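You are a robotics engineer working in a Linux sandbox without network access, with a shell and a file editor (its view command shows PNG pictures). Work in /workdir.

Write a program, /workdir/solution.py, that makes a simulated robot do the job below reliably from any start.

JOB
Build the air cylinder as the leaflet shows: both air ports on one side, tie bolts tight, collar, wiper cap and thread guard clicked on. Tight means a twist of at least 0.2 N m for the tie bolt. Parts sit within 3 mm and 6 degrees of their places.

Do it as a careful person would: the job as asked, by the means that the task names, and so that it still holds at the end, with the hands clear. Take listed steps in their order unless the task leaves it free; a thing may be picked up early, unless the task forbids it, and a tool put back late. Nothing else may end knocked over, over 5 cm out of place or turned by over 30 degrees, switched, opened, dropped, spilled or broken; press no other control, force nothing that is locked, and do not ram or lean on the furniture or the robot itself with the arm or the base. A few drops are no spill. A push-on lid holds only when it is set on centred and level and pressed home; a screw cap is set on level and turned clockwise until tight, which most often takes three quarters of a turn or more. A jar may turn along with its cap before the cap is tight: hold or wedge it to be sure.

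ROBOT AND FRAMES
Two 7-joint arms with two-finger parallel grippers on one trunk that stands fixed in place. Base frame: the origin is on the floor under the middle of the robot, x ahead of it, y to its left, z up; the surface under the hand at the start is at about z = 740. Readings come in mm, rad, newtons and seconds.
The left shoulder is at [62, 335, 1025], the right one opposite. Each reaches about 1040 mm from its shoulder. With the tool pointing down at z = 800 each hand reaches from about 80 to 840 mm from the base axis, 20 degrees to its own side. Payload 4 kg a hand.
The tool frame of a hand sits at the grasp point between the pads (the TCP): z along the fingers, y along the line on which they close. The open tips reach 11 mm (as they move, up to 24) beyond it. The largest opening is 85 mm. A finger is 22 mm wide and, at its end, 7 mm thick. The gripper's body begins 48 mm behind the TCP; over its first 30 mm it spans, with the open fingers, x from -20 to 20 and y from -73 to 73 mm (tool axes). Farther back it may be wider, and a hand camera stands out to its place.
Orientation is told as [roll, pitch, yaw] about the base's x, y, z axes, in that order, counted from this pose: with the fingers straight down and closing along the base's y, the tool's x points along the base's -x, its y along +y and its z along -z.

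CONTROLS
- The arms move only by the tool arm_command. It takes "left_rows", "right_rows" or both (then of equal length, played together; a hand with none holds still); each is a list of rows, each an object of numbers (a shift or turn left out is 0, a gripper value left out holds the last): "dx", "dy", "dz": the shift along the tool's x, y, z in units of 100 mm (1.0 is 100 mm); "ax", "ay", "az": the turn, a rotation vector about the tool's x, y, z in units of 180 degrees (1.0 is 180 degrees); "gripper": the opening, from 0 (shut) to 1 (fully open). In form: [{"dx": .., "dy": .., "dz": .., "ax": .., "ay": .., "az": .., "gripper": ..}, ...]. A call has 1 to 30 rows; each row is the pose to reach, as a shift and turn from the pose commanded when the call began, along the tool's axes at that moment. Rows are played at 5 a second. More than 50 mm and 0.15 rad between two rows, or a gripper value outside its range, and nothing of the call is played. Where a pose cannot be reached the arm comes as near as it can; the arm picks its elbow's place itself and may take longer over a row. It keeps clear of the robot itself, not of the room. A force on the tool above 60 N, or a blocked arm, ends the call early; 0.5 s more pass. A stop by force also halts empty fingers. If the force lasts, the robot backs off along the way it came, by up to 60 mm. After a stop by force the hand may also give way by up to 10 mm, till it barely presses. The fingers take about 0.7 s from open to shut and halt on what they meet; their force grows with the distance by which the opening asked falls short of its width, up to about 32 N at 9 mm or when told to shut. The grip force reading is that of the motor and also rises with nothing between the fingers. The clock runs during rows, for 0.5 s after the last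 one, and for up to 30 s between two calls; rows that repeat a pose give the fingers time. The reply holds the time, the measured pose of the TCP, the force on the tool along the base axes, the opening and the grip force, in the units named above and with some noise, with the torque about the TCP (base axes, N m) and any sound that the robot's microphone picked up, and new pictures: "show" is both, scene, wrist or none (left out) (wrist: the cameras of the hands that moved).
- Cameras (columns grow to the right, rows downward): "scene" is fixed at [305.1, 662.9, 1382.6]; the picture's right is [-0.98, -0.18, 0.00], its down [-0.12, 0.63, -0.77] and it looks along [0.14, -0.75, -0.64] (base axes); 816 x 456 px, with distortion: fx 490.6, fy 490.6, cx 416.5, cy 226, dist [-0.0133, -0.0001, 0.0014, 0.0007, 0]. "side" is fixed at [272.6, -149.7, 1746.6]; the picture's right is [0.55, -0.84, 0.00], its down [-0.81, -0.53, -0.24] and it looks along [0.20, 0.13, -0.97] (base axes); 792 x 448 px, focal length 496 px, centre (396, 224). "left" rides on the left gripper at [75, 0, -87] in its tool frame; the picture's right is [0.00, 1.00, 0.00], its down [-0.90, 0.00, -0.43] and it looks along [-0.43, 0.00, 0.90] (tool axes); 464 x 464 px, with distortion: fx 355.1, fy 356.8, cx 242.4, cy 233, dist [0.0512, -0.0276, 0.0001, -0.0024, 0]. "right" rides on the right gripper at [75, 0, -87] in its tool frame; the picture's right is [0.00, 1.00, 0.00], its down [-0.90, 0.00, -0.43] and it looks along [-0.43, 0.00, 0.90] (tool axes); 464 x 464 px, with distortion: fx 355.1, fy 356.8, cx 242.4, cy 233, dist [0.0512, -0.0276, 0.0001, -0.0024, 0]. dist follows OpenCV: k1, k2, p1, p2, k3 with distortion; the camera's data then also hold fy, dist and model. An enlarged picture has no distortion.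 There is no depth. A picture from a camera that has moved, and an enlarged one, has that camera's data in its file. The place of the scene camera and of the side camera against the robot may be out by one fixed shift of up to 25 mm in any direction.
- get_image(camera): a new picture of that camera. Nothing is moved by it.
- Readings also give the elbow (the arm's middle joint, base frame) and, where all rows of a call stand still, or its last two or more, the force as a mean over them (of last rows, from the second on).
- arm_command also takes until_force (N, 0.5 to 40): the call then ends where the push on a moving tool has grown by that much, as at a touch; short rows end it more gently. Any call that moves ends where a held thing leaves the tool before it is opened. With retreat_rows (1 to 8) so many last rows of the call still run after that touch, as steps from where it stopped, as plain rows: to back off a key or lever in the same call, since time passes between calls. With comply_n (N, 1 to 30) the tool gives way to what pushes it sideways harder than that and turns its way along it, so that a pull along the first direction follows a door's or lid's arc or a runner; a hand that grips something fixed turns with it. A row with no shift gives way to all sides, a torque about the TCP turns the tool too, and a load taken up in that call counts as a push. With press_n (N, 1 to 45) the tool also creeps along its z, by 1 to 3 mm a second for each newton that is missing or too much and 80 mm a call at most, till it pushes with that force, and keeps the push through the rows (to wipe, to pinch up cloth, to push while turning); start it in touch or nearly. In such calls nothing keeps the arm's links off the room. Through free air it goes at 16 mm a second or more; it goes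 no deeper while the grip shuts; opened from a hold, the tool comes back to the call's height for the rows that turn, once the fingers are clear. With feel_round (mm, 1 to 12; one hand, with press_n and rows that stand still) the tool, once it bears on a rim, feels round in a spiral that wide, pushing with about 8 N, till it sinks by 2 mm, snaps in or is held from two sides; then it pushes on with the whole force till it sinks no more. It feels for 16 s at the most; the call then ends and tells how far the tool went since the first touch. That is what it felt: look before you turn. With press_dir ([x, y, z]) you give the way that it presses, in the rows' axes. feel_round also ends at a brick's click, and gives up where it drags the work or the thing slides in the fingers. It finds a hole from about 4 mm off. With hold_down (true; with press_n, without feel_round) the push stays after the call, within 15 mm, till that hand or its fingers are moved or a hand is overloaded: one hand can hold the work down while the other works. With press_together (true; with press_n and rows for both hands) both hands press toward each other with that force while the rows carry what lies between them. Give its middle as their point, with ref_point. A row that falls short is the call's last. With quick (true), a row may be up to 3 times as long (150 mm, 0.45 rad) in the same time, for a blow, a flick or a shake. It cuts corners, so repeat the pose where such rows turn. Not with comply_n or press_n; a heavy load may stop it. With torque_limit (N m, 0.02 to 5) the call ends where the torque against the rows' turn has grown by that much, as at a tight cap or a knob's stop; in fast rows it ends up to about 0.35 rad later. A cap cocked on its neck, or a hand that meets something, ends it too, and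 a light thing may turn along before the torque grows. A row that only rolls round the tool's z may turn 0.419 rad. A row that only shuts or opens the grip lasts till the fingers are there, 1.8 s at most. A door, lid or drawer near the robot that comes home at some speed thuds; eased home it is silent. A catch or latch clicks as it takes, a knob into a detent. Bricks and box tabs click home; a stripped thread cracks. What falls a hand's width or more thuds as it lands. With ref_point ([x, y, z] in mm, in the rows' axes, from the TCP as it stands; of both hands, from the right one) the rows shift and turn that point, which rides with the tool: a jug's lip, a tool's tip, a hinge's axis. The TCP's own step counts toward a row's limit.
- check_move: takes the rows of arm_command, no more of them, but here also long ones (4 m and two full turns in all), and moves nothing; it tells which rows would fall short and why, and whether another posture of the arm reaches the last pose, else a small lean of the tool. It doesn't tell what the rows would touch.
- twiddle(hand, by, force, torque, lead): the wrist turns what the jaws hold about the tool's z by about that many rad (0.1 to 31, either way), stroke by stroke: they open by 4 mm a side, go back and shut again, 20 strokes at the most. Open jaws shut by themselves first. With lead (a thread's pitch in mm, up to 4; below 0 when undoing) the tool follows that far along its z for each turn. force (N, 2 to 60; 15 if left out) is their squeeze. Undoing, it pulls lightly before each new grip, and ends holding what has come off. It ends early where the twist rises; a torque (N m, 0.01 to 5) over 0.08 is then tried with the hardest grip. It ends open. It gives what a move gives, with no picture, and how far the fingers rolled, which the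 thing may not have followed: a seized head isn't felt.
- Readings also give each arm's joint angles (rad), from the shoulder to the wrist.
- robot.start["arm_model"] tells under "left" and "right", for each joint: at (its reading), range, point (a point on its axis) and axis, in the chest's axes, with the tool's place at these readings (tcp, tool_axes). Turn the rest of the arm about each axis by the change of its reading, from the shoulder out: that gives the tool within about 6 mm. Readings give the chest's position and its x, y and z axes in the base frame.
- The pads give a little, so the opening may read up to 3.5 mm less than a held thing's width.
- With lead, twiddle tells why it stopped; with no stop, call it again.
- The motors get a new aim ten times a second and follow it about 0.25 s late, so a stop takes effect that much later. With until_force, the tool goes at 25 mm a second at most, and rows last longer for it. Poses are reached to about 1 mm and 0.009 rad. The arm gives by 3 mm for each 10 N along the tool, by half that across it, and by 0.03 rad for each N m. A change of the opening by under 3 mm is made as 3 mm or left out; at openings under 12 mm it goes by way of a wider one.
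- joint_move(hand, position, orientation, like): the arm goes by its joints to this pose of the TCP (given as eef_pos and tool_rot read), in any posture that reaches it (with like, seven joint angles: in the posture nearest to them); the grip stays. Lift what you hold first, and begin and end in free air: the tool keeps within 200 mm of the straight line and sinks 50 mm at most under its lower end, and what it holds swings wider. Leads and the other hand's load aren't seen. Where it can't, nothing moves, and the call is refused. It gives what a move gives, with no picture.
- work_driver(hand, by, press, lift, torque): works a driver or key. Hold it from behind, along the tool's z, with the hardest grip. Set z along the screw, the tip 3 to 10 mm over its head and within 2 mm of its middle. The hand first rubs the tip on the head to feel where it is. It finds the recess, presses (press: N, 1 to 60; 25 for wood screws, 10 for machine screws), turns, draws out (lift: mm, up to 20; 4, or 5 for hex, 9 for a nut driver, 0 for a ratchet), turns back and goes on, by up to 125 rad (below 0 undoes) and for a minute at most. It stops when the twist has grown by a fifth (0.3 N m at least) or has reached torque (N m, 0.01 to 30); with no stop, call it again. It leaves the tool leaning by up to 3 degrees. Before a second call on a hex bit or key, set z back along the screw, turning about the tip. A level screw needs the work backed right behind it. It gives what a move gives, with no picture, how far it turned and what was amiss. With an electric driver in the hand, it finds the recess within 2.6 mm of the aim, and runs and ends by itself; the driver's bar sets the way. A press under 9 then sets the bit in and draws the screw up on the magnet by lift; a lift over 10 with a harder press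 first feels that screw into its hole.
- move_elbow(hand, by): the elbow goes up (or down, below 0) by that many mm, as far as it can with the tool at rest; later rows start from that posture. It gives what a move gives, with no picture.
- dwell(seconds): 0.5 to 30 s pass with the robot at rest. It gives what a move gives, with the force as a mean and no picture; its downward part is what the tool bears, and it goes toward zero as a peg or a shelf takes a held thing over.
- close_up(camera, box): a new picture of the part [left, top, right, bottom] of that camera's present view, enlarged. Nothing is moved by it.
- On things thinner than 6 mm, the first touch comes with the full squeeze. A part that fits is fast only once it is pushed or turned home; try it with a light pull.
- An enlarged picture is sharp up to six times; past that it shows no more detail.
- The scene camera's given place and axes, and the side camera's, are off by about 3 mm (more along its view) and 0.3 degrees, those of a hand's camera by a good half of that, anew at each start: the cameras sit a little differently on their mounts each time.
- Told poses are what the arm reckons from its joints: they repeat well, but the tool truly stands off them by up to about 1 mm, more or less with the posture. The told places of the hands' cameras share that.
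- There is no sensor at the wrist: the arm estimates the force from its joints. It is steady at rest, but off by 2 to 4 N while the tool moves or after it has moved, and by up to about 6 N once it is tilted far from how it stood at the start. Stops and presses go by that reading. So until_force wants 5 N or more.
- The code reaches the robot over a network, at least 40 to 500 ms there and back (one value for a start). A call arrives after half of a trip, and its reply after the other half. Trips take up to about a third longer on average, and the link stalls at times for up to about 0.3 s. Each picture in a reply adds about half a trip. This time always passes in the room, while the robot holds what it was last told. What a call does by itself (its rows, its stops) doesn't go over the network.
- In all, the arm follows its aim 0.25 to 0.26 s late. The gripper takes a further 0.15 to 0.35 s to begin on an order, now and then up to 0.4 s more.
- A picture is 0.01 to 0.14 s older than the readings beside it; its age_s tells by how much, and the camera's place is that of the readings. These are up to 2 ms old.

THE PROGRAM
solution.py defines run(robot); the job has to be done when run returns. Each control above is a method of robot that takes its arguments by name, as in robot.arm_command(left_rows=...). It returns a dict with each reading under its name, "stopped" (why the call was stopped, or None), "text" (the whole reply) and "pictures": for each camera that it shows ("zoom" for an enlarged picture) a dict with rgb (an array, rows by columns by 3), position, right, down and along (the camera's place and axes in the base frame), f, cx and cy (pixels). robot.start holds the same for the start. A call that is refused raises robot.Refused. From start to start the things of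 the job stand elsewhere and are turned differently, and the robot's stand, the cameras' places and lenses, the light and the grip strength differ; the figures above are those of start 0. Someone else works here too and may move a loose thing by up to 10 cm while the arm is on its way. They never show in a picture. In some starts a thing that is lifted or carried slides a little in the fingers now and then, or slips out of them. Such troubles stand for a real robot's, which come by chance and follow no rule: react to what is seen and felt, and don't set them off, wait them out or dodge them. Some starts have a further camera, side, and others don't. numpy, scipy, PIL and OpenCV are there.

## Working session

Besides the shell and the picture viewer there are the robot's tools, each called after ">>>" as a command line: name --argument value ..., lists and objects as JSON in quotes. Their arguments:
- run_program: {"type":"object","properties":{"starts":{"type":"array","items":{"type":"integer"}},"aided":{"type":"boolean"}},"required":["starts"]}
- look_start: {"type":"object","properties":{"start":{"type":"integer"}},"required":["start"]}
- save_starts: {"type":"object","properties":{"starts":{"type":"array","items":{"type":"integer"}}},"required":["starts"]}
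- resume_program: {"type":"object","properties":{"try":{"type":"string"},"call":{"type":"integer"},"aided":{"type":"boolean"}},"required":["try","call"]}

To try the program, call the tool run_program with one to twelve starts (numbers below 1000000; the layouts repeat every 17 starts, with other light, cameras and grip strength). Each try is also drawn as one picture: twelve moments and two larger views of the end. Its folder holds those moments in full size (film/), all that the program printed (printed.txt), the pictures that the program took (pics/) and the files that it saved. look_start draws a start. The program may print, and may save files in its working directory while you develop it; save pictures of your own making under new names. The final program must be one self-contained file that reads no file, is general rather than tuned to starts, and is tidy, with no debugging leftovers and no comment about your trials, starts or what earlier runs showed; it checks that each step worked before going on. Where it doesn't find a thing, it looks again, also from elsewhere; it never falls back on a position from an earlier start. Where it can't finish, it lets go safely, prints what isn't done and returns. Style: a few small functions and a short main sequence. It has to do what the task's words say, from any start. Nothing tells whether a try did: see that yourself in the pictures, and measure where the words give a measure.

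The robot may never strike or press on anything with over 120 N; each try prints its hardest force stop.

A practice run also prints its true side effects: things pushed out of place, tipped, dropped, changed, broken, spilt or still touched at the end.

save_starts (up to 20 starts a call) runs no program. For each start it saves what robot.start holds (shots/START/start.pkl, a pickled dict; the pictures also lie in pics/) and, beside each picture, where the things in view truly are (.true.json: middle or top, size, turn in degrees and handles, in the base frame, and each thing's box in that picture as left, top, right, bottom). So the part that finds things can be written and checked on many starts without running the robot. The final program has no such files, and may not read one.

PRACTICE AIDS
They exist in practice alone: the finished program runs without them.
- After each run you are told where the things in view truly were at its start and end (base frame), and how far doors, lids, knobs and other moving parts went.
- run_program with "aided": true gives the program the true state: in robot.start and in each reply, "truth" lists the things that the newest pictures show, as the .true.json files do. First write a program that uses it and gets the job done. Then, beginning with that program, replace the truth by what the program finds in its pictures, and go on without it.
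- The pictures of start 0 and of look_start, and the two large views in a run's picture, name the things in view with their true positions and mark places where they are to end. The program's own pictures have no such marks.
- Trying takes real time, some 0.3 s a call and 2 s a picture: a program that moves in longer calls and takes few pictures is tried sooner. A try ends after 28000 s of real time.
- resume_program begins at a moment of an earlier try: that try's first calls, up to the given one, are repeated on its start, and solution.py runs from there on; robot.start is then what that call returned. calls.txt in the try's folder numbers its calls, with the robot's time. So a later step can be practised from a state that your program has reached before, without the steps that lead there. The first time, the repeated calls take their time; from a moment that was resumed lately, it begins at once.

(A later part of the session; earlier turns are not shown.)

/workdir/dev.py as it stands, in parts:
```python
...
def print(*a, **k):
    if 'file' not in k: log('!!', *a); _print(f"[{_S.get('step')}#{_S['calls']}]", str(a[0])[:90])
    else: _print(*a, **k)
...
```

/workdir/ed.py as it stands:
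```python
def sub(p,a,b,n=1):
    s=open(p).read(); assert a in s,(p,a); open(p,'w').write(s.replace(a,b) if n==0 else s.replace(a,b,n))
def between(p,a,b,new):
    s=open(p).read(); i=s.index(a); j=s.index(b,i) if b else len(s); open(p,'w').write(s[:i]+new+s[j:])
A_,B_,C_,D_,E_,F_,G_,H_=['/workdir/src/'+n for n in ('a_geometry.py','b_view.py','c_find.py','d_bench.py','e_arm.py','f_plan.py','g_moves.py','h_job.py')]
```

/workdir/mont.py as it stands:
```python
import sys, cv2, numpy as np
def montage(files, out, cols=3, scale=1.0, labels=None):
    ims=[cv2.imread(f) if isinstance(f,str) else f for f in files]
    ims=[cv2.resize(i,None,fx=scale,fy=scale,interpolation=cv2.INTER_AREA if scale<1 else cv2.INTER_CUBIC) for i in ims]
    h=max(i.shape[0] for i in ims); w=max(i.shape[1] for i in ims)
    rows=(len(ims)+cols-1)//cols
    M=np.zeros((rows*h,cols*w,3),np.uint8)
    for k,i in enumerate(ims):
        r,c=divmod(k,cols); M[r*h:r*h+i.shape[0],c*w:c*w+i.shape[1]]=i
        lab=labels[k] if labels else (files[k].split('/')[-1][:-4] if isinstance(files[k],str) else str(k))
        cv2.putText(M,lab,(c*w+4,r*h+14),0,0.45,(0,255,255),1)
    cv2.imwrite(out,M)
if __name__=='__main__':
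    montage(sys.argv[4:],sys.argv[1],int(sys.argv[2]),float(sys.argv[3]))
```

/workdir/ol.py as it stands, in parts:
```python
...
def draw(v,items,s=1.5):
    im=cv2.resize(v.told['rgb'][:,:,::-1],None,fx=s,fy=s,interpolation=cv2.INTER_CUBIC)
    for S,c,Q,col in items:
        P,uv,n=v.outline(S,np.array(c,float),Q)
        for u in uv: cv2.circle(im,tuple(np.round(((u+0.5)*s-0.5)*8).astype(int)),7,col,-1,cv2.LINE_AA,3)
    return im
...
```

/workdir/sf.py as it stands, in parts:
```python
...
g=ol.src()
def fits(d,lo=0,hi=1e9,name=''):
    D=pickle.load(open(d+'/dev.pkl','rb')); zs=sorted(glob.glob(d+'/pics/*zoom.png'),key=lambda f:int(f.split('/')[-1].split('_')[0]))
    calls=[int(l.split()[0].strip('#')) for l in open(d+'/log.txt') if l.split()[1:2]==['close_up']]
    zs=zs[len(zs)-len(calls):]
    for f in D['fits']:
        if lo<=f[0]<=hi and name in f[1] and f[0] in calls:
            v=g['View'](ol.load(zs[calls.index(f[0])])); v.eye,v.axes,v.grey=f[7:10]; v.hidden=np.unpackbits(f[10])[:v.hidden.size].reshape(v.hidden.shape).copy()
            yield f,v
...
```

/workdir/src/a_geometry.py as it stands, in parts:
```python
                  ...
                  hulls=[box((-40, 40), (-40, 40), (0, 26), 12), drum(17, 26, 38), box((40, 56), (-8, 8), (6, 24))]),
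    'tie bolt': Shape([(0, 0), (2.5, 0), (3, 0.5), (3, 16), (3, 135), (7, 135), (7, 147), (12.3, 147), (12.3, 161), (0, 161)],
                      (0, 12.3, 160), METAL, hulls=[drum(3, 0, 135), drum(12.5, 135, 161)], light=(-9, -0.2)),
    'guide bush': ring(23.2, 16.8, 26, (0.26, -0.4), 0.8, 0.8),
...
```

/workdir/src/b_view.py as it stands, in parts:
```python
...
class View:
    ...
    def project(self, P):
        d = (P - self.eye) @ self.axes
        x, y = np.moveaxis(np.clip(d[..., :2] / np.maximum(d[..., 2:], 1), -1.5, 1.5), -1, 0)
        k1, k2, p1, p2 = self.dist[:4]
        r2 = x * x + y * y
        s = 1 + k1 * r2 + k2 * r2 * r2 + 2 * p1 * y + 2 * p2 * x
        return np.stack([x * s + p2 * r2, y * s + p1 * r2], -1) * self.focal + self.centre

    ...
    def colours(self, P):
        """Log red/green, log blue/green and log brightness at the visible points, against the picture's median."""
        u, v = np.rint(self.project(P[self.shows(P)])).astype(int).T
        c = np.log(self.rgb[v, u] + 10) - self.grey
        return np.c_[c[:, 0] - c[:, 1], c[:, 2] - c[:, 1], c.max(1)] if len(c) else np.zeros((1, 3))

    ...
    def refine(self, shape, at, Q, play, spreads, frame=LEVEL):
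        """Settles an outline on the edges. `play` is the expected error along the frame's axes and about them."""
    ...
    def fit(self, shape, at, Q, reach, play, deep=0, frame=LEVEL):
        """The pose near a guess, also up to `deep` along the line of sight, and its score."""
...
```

View /workdir/m1.png

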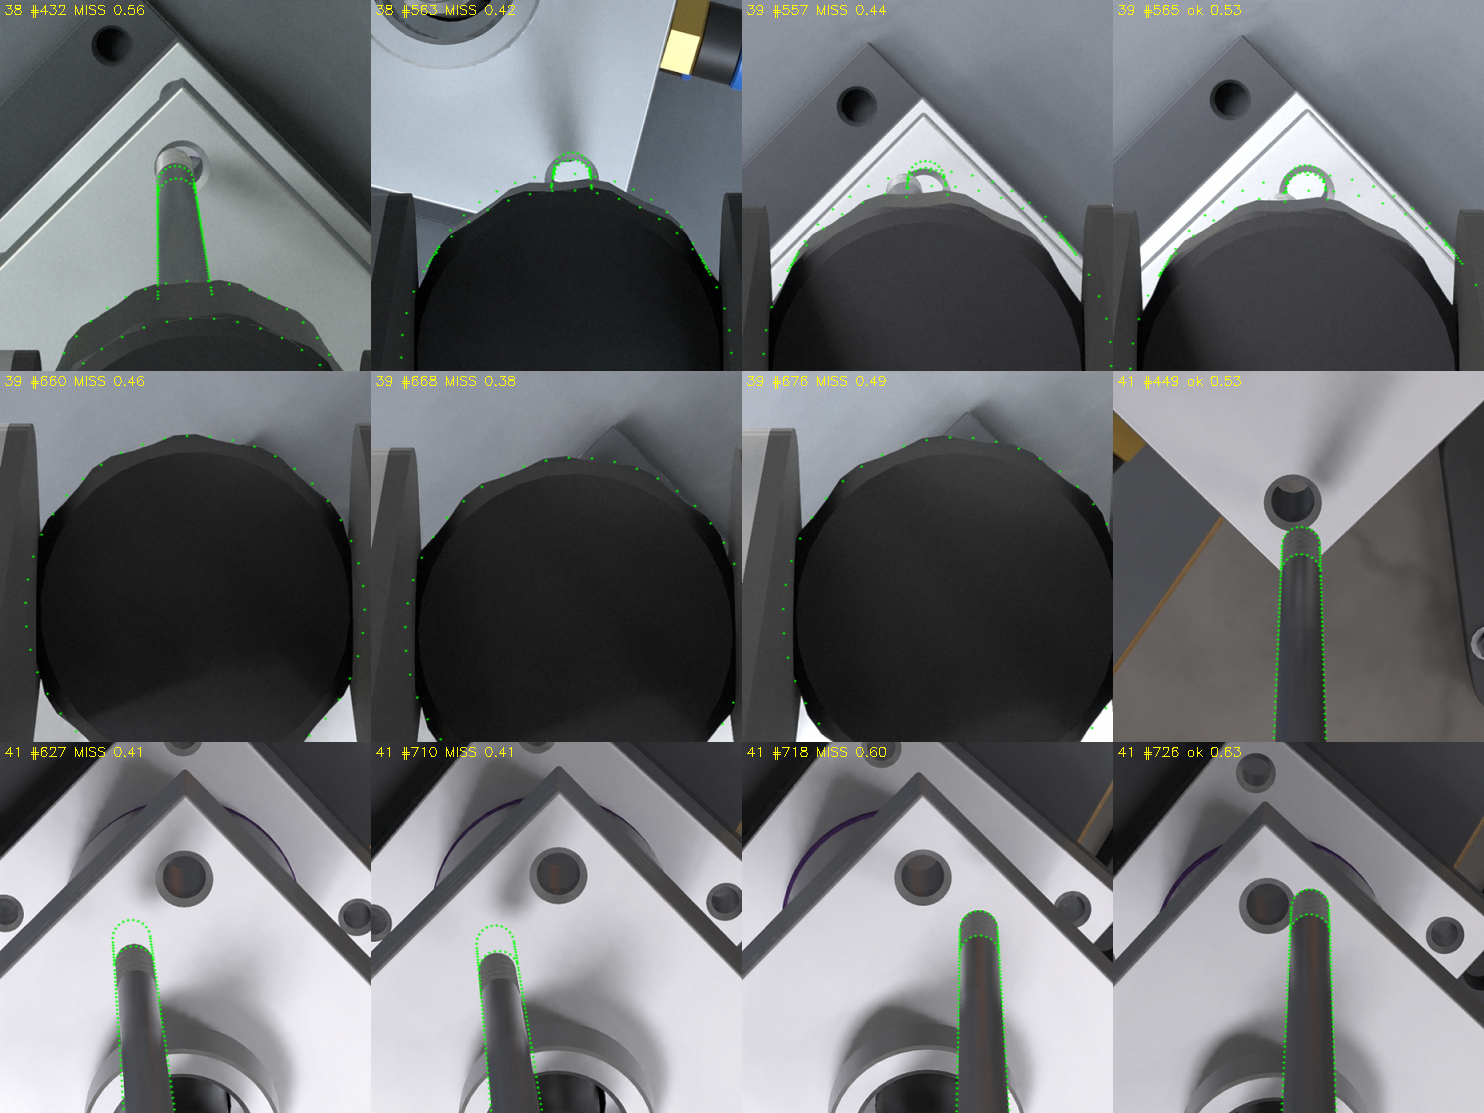

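```bash
cd /workdir && python3 - <<'EOF'
from ed import *
sub(A_,"""(3, 0.5), (3, 16), (3, 135), (7, 135), (7, 147), (12.3, 147), (12.3, 161), (0, 161)],
                      (0, 12.3, 160)""","""(3, 0.5), (3, 135), (7, 135), (7, 147), (12.3, 147), (12.3, 159.6), (11.2, 161), (0, 161)],
                      (0, 12, 160)""")
EOF
cat > /tmp/v.py <<'EOF'
import sys; sys.path.insert(0,'/workdir')
from sf import *
ims=[];labs=[]
for d,c in (('runs/035_start38',420),('runs/035_start38',452),('runs/035_start41',461),('runs/035_start38',587)):
    for f,v in fits(d,c-1,c,'bolt'):
        S=g['SHAPES']['tie bolt']; at,Q,sc=v.fit(S,f[2],np.eye(3),4,(1,1,2,0,0,0),3); print(c,at,sc,v.colours(at+g['circle'](5,161)).mean(0))
        im=ol.draw(v,[(S,at,Q,(0,255,0))],1.0); cs=cv2.findContours(v.hidden,cv2.RETR_EXTERNAL,cv2.CHAIN_APPROX_SIMPLE)[0]; cv2.drawContours(im,cs,-1,(0,0,255),1); ims.append(im); labs.append(str(c))
montage(ims,'m1.png',4,0.85,labs)
EOF
python3 /tmp/v.py
```

```text
420 [490.69  58.65 774.48] 0.5007404488326104 [ 0.03 -0.03 -0.28]
452 [547.77 122.43 774.01] 0.44992259970538456 [ 0.04 -0.02 -0.29]
461 [410.23  -6.15 772.78] 0.3538867070880406 [ 0.03 -0.02 -0.52]
587 [482.1  117.78 769.59] 0.024748886722947824 [ 0.01 -0.04 -0.42]
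```

View /workdir/m1.png

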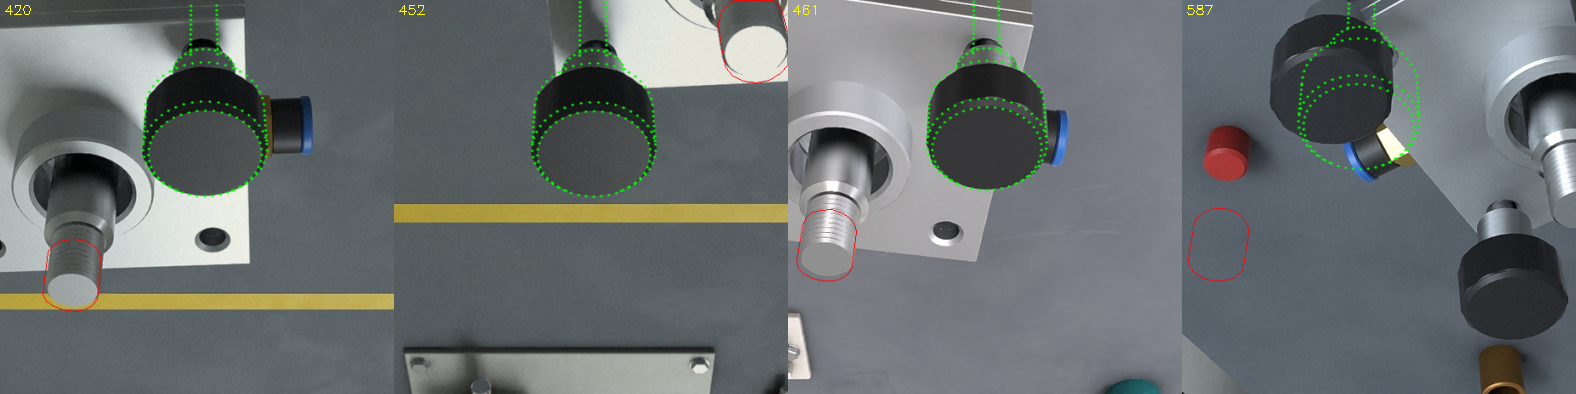

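```bash
cd /workdir && cat > /tmp/v.py <<'EOF'
import sys; sys.path.insert(0,'/workdir')
from sf import *
ims=[];labs=[]
Sh=g['Shape']
S=Sh([(0,133),(5.6,133),(5.6,147),(12.2,147),(12.2,158.8),(11.4,160.2),(0,160.2)],(0,12,160),(0,0))
for d,c in (('runs/035_start38',420),('runs/035_start41',461),('runs/035_start38',452)):
    for f,v in fits(d,c-1,c,'bolt'):
        at=f[2].copy(); at[2]=770
        at,Q=v.refine(S,at,np.eye(3),(1,1,0,0,0,0),(4,3,2,2,1.5,1)); print(at-f[2])
        im=ol.draw(v,[(S,at,Q,(0,255,0))],3.0); u=(v.project(at+[0,0,150])*3).astype(int); raw=cv2.resize(v.told['rgb'][:,:,::-1],None,fx=3,fy=3,interpolation=cv2.INTER_CUBIC)
        im=(255*(im/255.)**0.6).astype(np.uint8)
        ims.append(im[max(u[1]-290,0):u[1]+310,max(u[0]-250,0):u[0]+250]); labs.append(str(c))
montage(ims,'m1.png',4,1,labs)
EOF
python3 /tmp/v.py
```

```text
[-0.25 -0.03  0.  ]
[ 0.64 -0.    1.5 ]
[-0.02  0.74 -1.5 ]
```

View /workdir/m1.png

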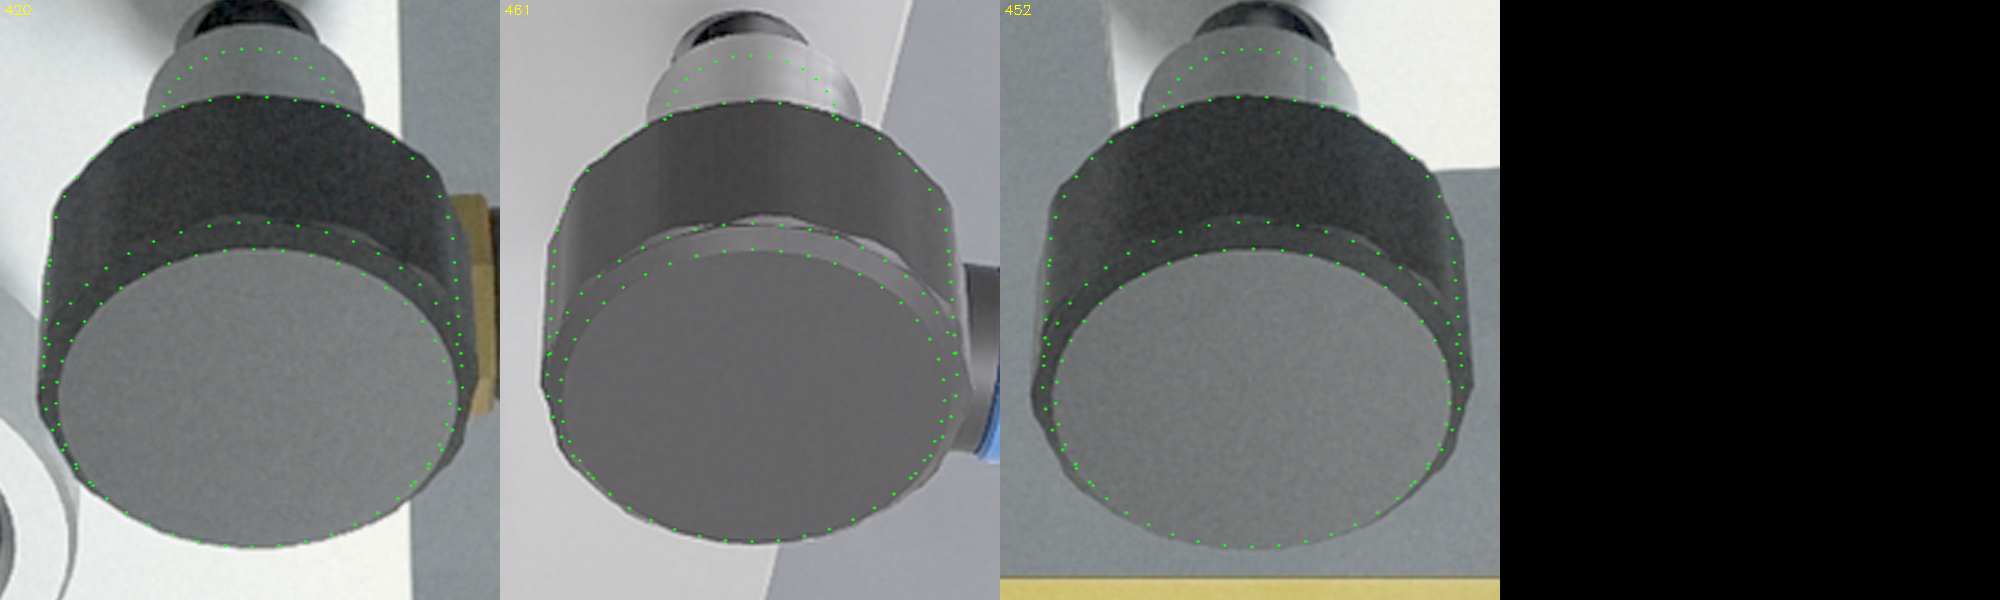

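```bash
cd /workdir; ls; wc -l src/*.py; cat src/a_geometry.py src/b_view.py
```

```text
ba.py
ba2.py
benches.pkl
build.py
calL0.npy
cand.pkl
core.py
dev.py
dv.py
ed.py
exp1.py
exp2.py
exp3.py
exp3_full.py
exp4.py
exp5.py
exp_common.py
fitlib.py
lay.py
lg.sh
m1.png
m2.png
meas.py
mont.py
ol.py
pics
runs
sf.py
shots
solution.py
src
start0
t1.py
t10.py
t11.py
t12.py
t2.py
t3.py
t4.py
t5.py
t6.py
t7.py
t8.py
t9.py
vt.py
x1.py
x2.py
xlib.py
  198 src/a_geometry.py
  141 src/b_view.py
  132 src/c_find.py
  173 src/d_bench.py
  169 src/e_arm.py
  184 src/f_plan.py
  217 src/g_moves.py
  211 src/h_job.py
 1425 total
"""Assembles the air cylinder of the leaflet with two arms and their hand cameras.

Parts are found and measured by fitting their known outlines to the pictures. Grasps and paths
are chosen against a height map of the bench. Lengths are in mm, angles in rad; a pose is a
point and a rotation matrix, and the point of a part is the middle of its underside.
"""
from dataclasses import dataclass, replace
from functools import lru_cache
from itertools import product

import cv2
import numpy as np
from scipy.optimize import least_squares
from scipy.spatial.transform import Rotation

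TABLE = 740.0
LEVEL = np.eye(3)
UP = np.array([0.0, 0.0, 1.0])
DOWN = np.diag([-1.0, 1.0, -1.0])


class Trouble(Exception):
    """A step did not work out."""


# ---------------------------------------------------------------- geometry

def turn(vector):
    return Rotation.from_rotvec(vector).as_matrix()


def rz(angle):
    c, s = np.cos(angle), np.sin(angle)
    return np.array([[c, -s, 0], [s, c, 0], [0, 0, 1]])


def ry(angle):
    c, s = np.cos(angle), np.sin(angle)
    return np.array([[c, 0, s], [0, 1, 0], [-s, 0, c]])


def tool(yaw, lean=0.0):
    """Fingers down, leaning about their closing line so that the camera comes lower."""
    return rz(yaw) @ ry(-lean) @ DOWN


def unit(v):
    return v / (np.linalg.norm(v, axis=-1, keepdims=True) + 1e-9)


def gap(a, b):
    """Distance as seen from above."""
    return np.linalg.norm((np.asarray(a) - b)[..., :2], axis=-1)


def heading(Q):
    return np.arctan2(Q[1, 0], Q[0, 0])


def tilt(Q):
    return np.arccos(np.clip(Q[2, 2], -1, 1))


def along(axis):
    """A frame with this z axis and a level y axis."""
    return rz(np.arctan2(axis[1], axis[0])) @ ry(np.arccos(np.clip(unit(axis)[2], -1, 1)))


def circle(r, z=0.0, n=16):
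    a = np.linspace(0, 2 * np.pi, n, endpoint=False)
    return np.c_[r * np.cos(a), r * np.sin(a), np.full(n, z)]


def drum(r, low, high):
    return np.vstack([circle(r, low), circle(r, high)])


def box(xs, ys, zs, step=np.inf):
    """Corners of a box, or points about `step` apart on its faces."""
    axes = [np.linspace(a, b, max(2, int(np.ceil(abs(b - a) / step)) + 1)) for a, b in (xs, ys, zs)]
    P = np.array(list(product(*axes)))
    return P[((P == P.min(0)) | (P == P.max(0))).any(1)]


# ---------------------------------------------------------------- the parts

class Shape:
    """A turned profile (radius, height), on a square plate with four bolt holes if `plate` is its top."""

    def __init__(self, profile, face, colour, hulls=None, plate=None, light=(-0.5, 9)):
        self.profile, self.plate = np.array(profile, float), plate
        self.radius, self.height = self.profile.max(0)
        self.face, self.colour, self.light = face, colour, light
        self.hulls = hulls or [drum(self.radius, 0, self.height)]
        self.extent = max(gap(h, 0).max() for h in self.hulls)
        section = np.zeros((int(self.height * 10) + 3, int(self.radius * 10) + 3), np.uint8)
        cv2.fillPoly(section, [np.round(self.profile * 10).astype(np.int32)], 1)
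        self.section = cv2.erode(section, np.ones((3, 3)))

    def edges(self, eye):
        """Points and tangents of the edges that are seen from `eye`, in the part's own frame."""
        curves = []

        def hoop(r, z, middle=(0, 0, 0)):
            P = circle(r, z, int(16 + 2.5 * r))
            curves.append((P + middle, unit(np.cross(UP, P))))

        def line(a, b):
            steps = np.linspace(0, 1, int(np.linalg.norm(b - a) / 2) + 3)[1:-1, None]
            curves.append((a + steps * (b - a), 0 * steps + unit(b - a)))

        for (r, z), (r2, z2) in zip(self.profile, np.roll(self.profile, -1, 0)):
            if r > 0 and (self.plate is None or z >= self.plate):
                hoop(r, z)
            if r == r2 and z2 > z + 2 and gap(eye, 0) > r > 0:
                for side in (-1, 1):
                    Q = rz(np.arctan2(eye[1], eye[0]) + side * np.arccos(r / gap(eye, 0)))
                    line(Q @ [r, 0, z], Q @ [r, 0, z2])
        for k in range(4 if self.plate else 0):
            Q = rz(k * np.pi / 2)
            line(Q @ [39.8, -39.8, self.plate], Q @ [39.8, 39.8, self.plate])
            hoop(4.7, self.plate, Q @ HOLE)
            hoop(3.2, self.plate - 1.5, Q @ HOLE)
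        P, T = map(np.vstack, zip(*curves))
        steps = np.geomspace(0.4, max(self.height, 2 * self.radius), 50)[:, None]
        X = P[:, None] + unit(eye - P)[:, None] * steps
        i, j = np.round(X[..., 2] * 10).astype(int), np.round(gap(X, 0) * 10).astype(int)
        inside = (i >= 0) & (i < self.section.shape[0]) & (j < self.section.shape[1])
        seen = ~(self.section[i * inside, j * inside] * inside).any(1)
        return P[seen], T[seen]


def ring(outer, bore, height, colour, bevel=1.0, bore_bevel=1.0, **looks):
    a, b, c, d = bore / 2, outer / 2, bore_bevel, bevel
    profile = [(a + c, 0), (b - d, 0), (b, d), (b, height - d), (b - d, height), (a + c, height), (a, height - c), (a, c)]
    return Shape(profile, (a, b, height - 0.5), colour, **looks)


HOLE = np.array([30.0, 30.0, 0.0])
METAL = (0.02, -0.03)
# face: inner radius, outer radius and height of what shows from above; colour: log red/green, log blue/green;
# light: the range of its log brightness against the bench.
SHAPES = {
    'base': Shape([(0, 34), (24.6, 34), (24.6, 38.8), (23.4, 40), (12, 40), (12, 44), (11, 45), (9.7, 45), (8.5, 43.8),
                   (8.5, 21), (0, 21)], (26, 38, 34), METAL, plate=34,
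                  hulls=[box((-40, 40), (-60, 60), (0, 10), 12), box((-40, 40), (-40, 40), (0, 34)), drum(25, 34, 40),
                         drum(12, 40, 45), box((40, 56), (-8, 8), (12, 30))]),
    'barrel seal': ring(57, 50, 4, (0.29, 0.42), 0.9, 1.1),
    'bumper ring': ring(40, 25, 8, (0.32, -0.65)),
    'piston rod': Shape([(0, 0), (7, 0), (8, 1), (8, 24), (24, 24), (24, 28.5), (23.5, 29), (12, 29), (12, 64), (10.5, 65.5),
                         (8, 65.5), (8, 159.5), (5.8, 161), (5.8, 175), (4.8, 176), (0, 176)], (13, 24, 28), METAL,
                        hulls=[drum(24, 24, 29), drum(12, 0, 65), drum(8, 65, 160), drum(6, 160, 176)]),
    'piston seal': Shape([(13.5, 0), (24, 0), (24.4, 0.8), (23, 4.5), (24.4, 8.2), (24, 9), (16.8, 7), (15, 9), (13.5, 9),
                          (12.5, 8), (12.5, 1)], (12.5, 24.4, 8.5), (-0.44, 0.37)),
    'guide ring': ring(48.8, 25, 10, METAL, 0.9),
    'magnet ring': ring(47, 25, 8, (0.29, -0.16), light=(-0.7, 0.35)),
    'piston disc': ring(48.3, 16.8, 8, METAL, 1.1),
    'collar': ring(28, 16.7, 12, (0.17, -0.56), 0.8),
    'barrel': ring(57, 50, 96, METAL, 0.2, 1.4),
    'stepped seal': Shape([(20.5, 0), (23, 0), (24.5, 1.5), (24.5, 6), (28.5, 6), (28.5, 8.5), (28, 9), (21.5, 9), (20.5, 8)],
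                          (20.5, 28.5, 8.5), (-0.57, -0.37)),
    'head': Shape([(16.9, 26), (16.9, 37.7), (16.6, 38), (12.8, 38), (12, 37.2), (12, 18), (8.5, 18), (8.5, 0), (16.9, 0)],
                  (19, 38, 26), METAL, plate=26,
                  hulls=[box((-40, 40), (-40, 40), (0, 26), 12), drum(17, 26, 38), box((40, 56), (-8, 8), (6, 24))]),
    'tie bolt': Shape([(0, 0), (2.5, 0), (3, 0.5), (3, 135), (7, 135), (7, 147), (12.3, 147), (12.3, 159.6), (11.2, 161), (0, 161)],
                      (0, 12, 160), METAL, hulls=[drum(3, 0, 135), drum(12.5, 135, 161)], light=(-9, -0.2)),
    'guide bush': ring(23.2, 16.8, 26, (0.26, -0.4), 0.8, 0.8),
    'wiper cap': Shape([(15.5, 0), (16.2, 0.7), (16.2, 11), (14.2, 13), (8.4, 13), (8.4, 10), (13, 10), (13, 0)],
                       (8.4, 16, 12), (-0.65, -0.02)),
    'thread guard': Shape([(0, 0), (9.5, 0), (9.5, 16.5), (8, 18), (0, 18)], (0, 9.4, 16.5), (0.9, 0.0)),
}


@dataclass(eq=False)
class Part:
    """A part and its pose; the x axis of the base and of the head points to the air port."""
    name: str
    at: np.ndarray
    Q: np.ndarray

    @property
    def shape(self):
        return SHAPES[self.name]

    def point(self, local):
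        return self.at + np.asarray(local, float) @ self.Q.T

    def solids(self):
        return [self.point(hull) for hull in self.shape.hulls]

    def raised(self, height):
        return Part(self.name, self.at + height * UP, self.Q)

    def showpiece(self):
        """Points round that portion of the part by which it is measured."""
        if self.shape.plate:
            return self.point(box((-40, 40), (-40, 40), (self.shape.plate, self.shape.height)))
        return np.vstack(self.solids()[-1:] if self.name == 'tie bolt' and tilt(self.Q) < 0.2 else self.solids())


# ---------------------------------------------------------------- pictures

def edge_field(image, blur):
    """Edge strength (0 to 1) with the direction of the edge's normal as a doubled complex angle."""
    soft = cv2.GaussianBlur(image, (0, 0), blur)
    g = cv2.Sobel(soft, -1, 1, 0) + 1j * cv2.Sobel(soft, -1, 0, 1)
    return (g * g).sum(2) / (np.linalg.norm(g, axis=2) + 20) ** 2


class View:
    """A picture with its camera. `hidden` marks the pixels that nearer things cover."""

    def __init__(self, picture, correction=np.zeros(6), grey=None):
        self.told = picture
        axes = np.array([picture['right'], picture['down'], picture['along']]).T
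        self.eye = picture['position'] + axes @ correction[:3]
        self.axes = axes @ turn(correction[3:] / 100)
        self.focal = np.array([picture['f'], picture.get('fy', picture['f'])])
        self.centre = np.array([picture['cx'], picture['cy']])
        self.dist = np.array(picture.get('dist', np.zeros(5)), float)
        self.rgb = picture['rgb'].astype(np.float32)
        self.soft = cv2.GaussianBlur(self.rgb, (0, 0), 0.8)
        self.hidden = np.zeros(self.rgb.shape[:2], np.uint8)
        self.grey = np.log(np.median(self.rgb[:len(self.rgb) * 2 // 3:4, ::4], (0, 1)) + 10) if grey is None else grey
        self.field = lru_cache(None)(lambda blur: edge_field(self.rgb, blur))
        self.plan = lru_cache(2)(self.plan)

    def depth(self, P):
        return (P - self.eye) @ self.axes[:, 2]

    def project(self, P):
        d = (P - self.eye) @ self.axes
        x, y = np.moveaxis(np.clip(d[..., :2] / np.maximum(d[..., 2:], 1), -1.5, 1.5), -1, 0)
        k1, k2, p1, p2 = self.dist[:4]
        r2 = x * x + y * y
        s = 1 + k1 * r2 + k2 * r2 * r2 + 2 * p1 * y + 2 * p2 * x
        return np.stack([x * s + p2 * r2, y * s + p1 * r2], -1) * self.focal + self.centre

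    def ray(self, uv):
        xy = cv2.undistortPoints(((np.reshape(uv, (-1, 1, 2)) - self.centre) / self.focal), np.eye(3), self.dist)[:, 0]
        return unit(np.c_[xy, np.ones(len(xy))] @ self.axes.T)

    def hide(self, solids):
        for solid in solids:
            solid = solid[self.depth(solid) > 10]
            if len(solid) > 2:
                cv2.fillConvexPoly(self.hidden, cv2.convexHull(self.project(solid).astype(np.int32)), 1)
        return self

    def hide_hand(self, solids):
        """Hides the pads, and what is black where the rest of the hand may be."""
        light = np.log(self.soft + 10).max(2) - self.grey.max()
        self.hide(solids[4:]).hidden &= cv2.dilate((light < -0.55).astype(np.uint8), np.ones((9, 9)))
        return self.hide(solids[:4])

    def sample(self, image, uv, blank=0):
        """The image's nearest pixels; `blank` outside the picture and where it is hidden."""
        u, v = np.moveaxis(np.rint(uv).astype(int), -1, 0)
        height, width = self.hidden.shape
        cu, cv = u.clip(2, width - 3), v.clip(2, height - 3)
        return np.where((cu == u) & (cv == v) & (self.hidden[cv, cu] == 0), image[cv, cu], blank)

    def shows(self, P):
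        return self.sample(self.hidden, self.project(P), 1) == 0

    def colours(self, P):
        """Log red/green, log blue/green and log brightness at the visible points, against the picture's median."""
        u, v = np.rint(self.project(P[self.shows(P)])).astype(int).T
        c = np.log(self.rgb[v, u] + 10) - self.grey
        return np.c_[c[:, 0] - c[:, 1], c[:, 2] - c[:, 1], c.max(1)] if len(c) else np.zeros((1, 3))

    def plan(self, height, area, pixel):
        """The edge field of a level plane over `area` (x range, y range), as seen from straight above."""
        x, y = np.meshgrid(np.arange(*area[0], pixel), np.arange(*area[1], pixel))
        uv = self.project(np.dstack([x, y, np.full(x.shape, height)])).astype(np.float32)
        return x, y, uv, edge_field(cv2.remap(self.rgb, uv[..., 0], uv[..., 1], cv2.INTER_LINEAR), 0.8)

    def outline(self, shape, at, Q):
        """The visible edge points of a shape, with their pixels and their normals in the picture."""
        P, T = shape.edges(np.linalg.solve(Q, self.eye - at))
        P, T = at + P @ Q.T, T @ Q.T
        P, T = P[self.shows(P)], T[self.shows(P)]
        uv = self.project(P)
        return P, uv, unit(self.project(P + 0.1 * T) - uv)[:, ::-1] * [-1, 1]

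    def search(self, shape, at, Q, reach, pivot=np.inf):
        """The best level shift of an outline within `reach`, and its score. A pivot height stays put."""
        P, uv, normal = self.outline(shape, at, Q)
        if len(P) < 20:
            return at, 0.0
        scale = self.focal[0] / self.depth(P).mean()
        step = max(0.3, 0.7 / scale, reach / 25)
        ticks = np.arange(-reach, reach + step / 2, step)
        shifts = np.stack(np.meshgrid(ticks, ticks), -1).reshape(-1, 2)
        share = 1 - (P - at) @ Q[:, 2:] / pivot
        moves = np.stack([self.project(P + share * way) - uv for way in LEVEL[:2]])
        edges = self.sample(self.field(round(max(0.7, 0.8 * step * scale), 1)), uv + np.tensordot(shifts, moves, 1))
        scores = (edges * (normal @ [1, -1j]) ** 2).real.mean(1)
        return at + [*shifts[scores.argmax()], 0], scores.max()

    def pull(self, uv, normal, spread):
        """How far along their normals the nearest edges lie from these pixels, and how clear they are."""
        d = np.arange(-np.ceil(3 * spread) - 1, np.ceil(3 * spread) + 1.1, 0.5)
        X = (uv[:, None] + normal[:, None] * d[:, None]).astype(np.float32)
        strips = cv2.remap(self.soft, X[..., 0], X[..., 1], cv2.INTER_LINEAR, borderMode=cv2.BORDER_REPLICATE)
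        slope = np.linalg.norm(np.gradient(strips, d, axis=1), axis=2)
        bell = np.exp(-0.5 * (d / spread) ** 2)
        weight = slope * slope / (slope + 6) * bell + 1e-9
        return weight @ d / weight.sum(1), weight.sum(1) / (weight.sum(1) + 2 * bell.sum())

    def refine(self, shape, at, Q, play, spreads, frame=LEVEL):
        """Settles an outline on the edges. `play` is the expected error along the frame's axes and about them."""
        P0, _, normal = self.outline(shape, at, Q)
        if len(P0) < 20:
            return at, Q
        x, stiffness, middle = np.zeros(6), (np.array(play) + 1e-6) ** -2.0, P0.mean(0)
        for spread in spreads:
            arms = (P0 - middle) @ turn(frame @ x[3:]).T
            P = middle + frame @ x[:3] + arms
            uv = self.project(P)
            offset, weight = self.pull(uv, normal, spread)
            ways = [*frame.T, *(np.cross(axis, arms) for axis in frame.T)]
            J = np.array([((self.project(P + way / 1000) - uv) * normal).sum(1) * 1000 for way in ways])
            x += np.linalg.solve(J * weight / 4 @ J.T + np.diag(stiffness), J * weight / 4 @ offset * 1.5 - x * stiffness)
        return middle + frame @ x[:3] + turn(frame @ x[3:]) @ (at - middle), turn(frame @ x[3:]) @ Q

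    def fit(self, shape, at, Q, reach, play, deep=0, frame=LEVEL):
        """The pose near a guess, also up to `deep` along the line of sight, and its score."""
        sight, fits = unit(at + Q[:, 2] * shape.face[2] - self.eye), []
        for d in np.arange(-deep, deep + 1, 1.5):
            pose = self.search(shape, at + sight * d, Q, reach)[0], Q
            for spreads in ((6, 5, 4, 3, 3, 2), (2, 2, 1.5, 1.5, 1, 1, 1)):
                pose = self.refine(shape, *pose, play, spreads, frame)
            fits.append((*pose, self.search(shape, *pose, 0)[1]))
        return max(fits, key=lambda t: t[2])

    def in_sight(self, part):
        """The share of a part's edges that the picture can show."""
        return self.shows(part.point(part.shape.edges((self.eye - part.at) @ part.Q)[0])).mean()
```

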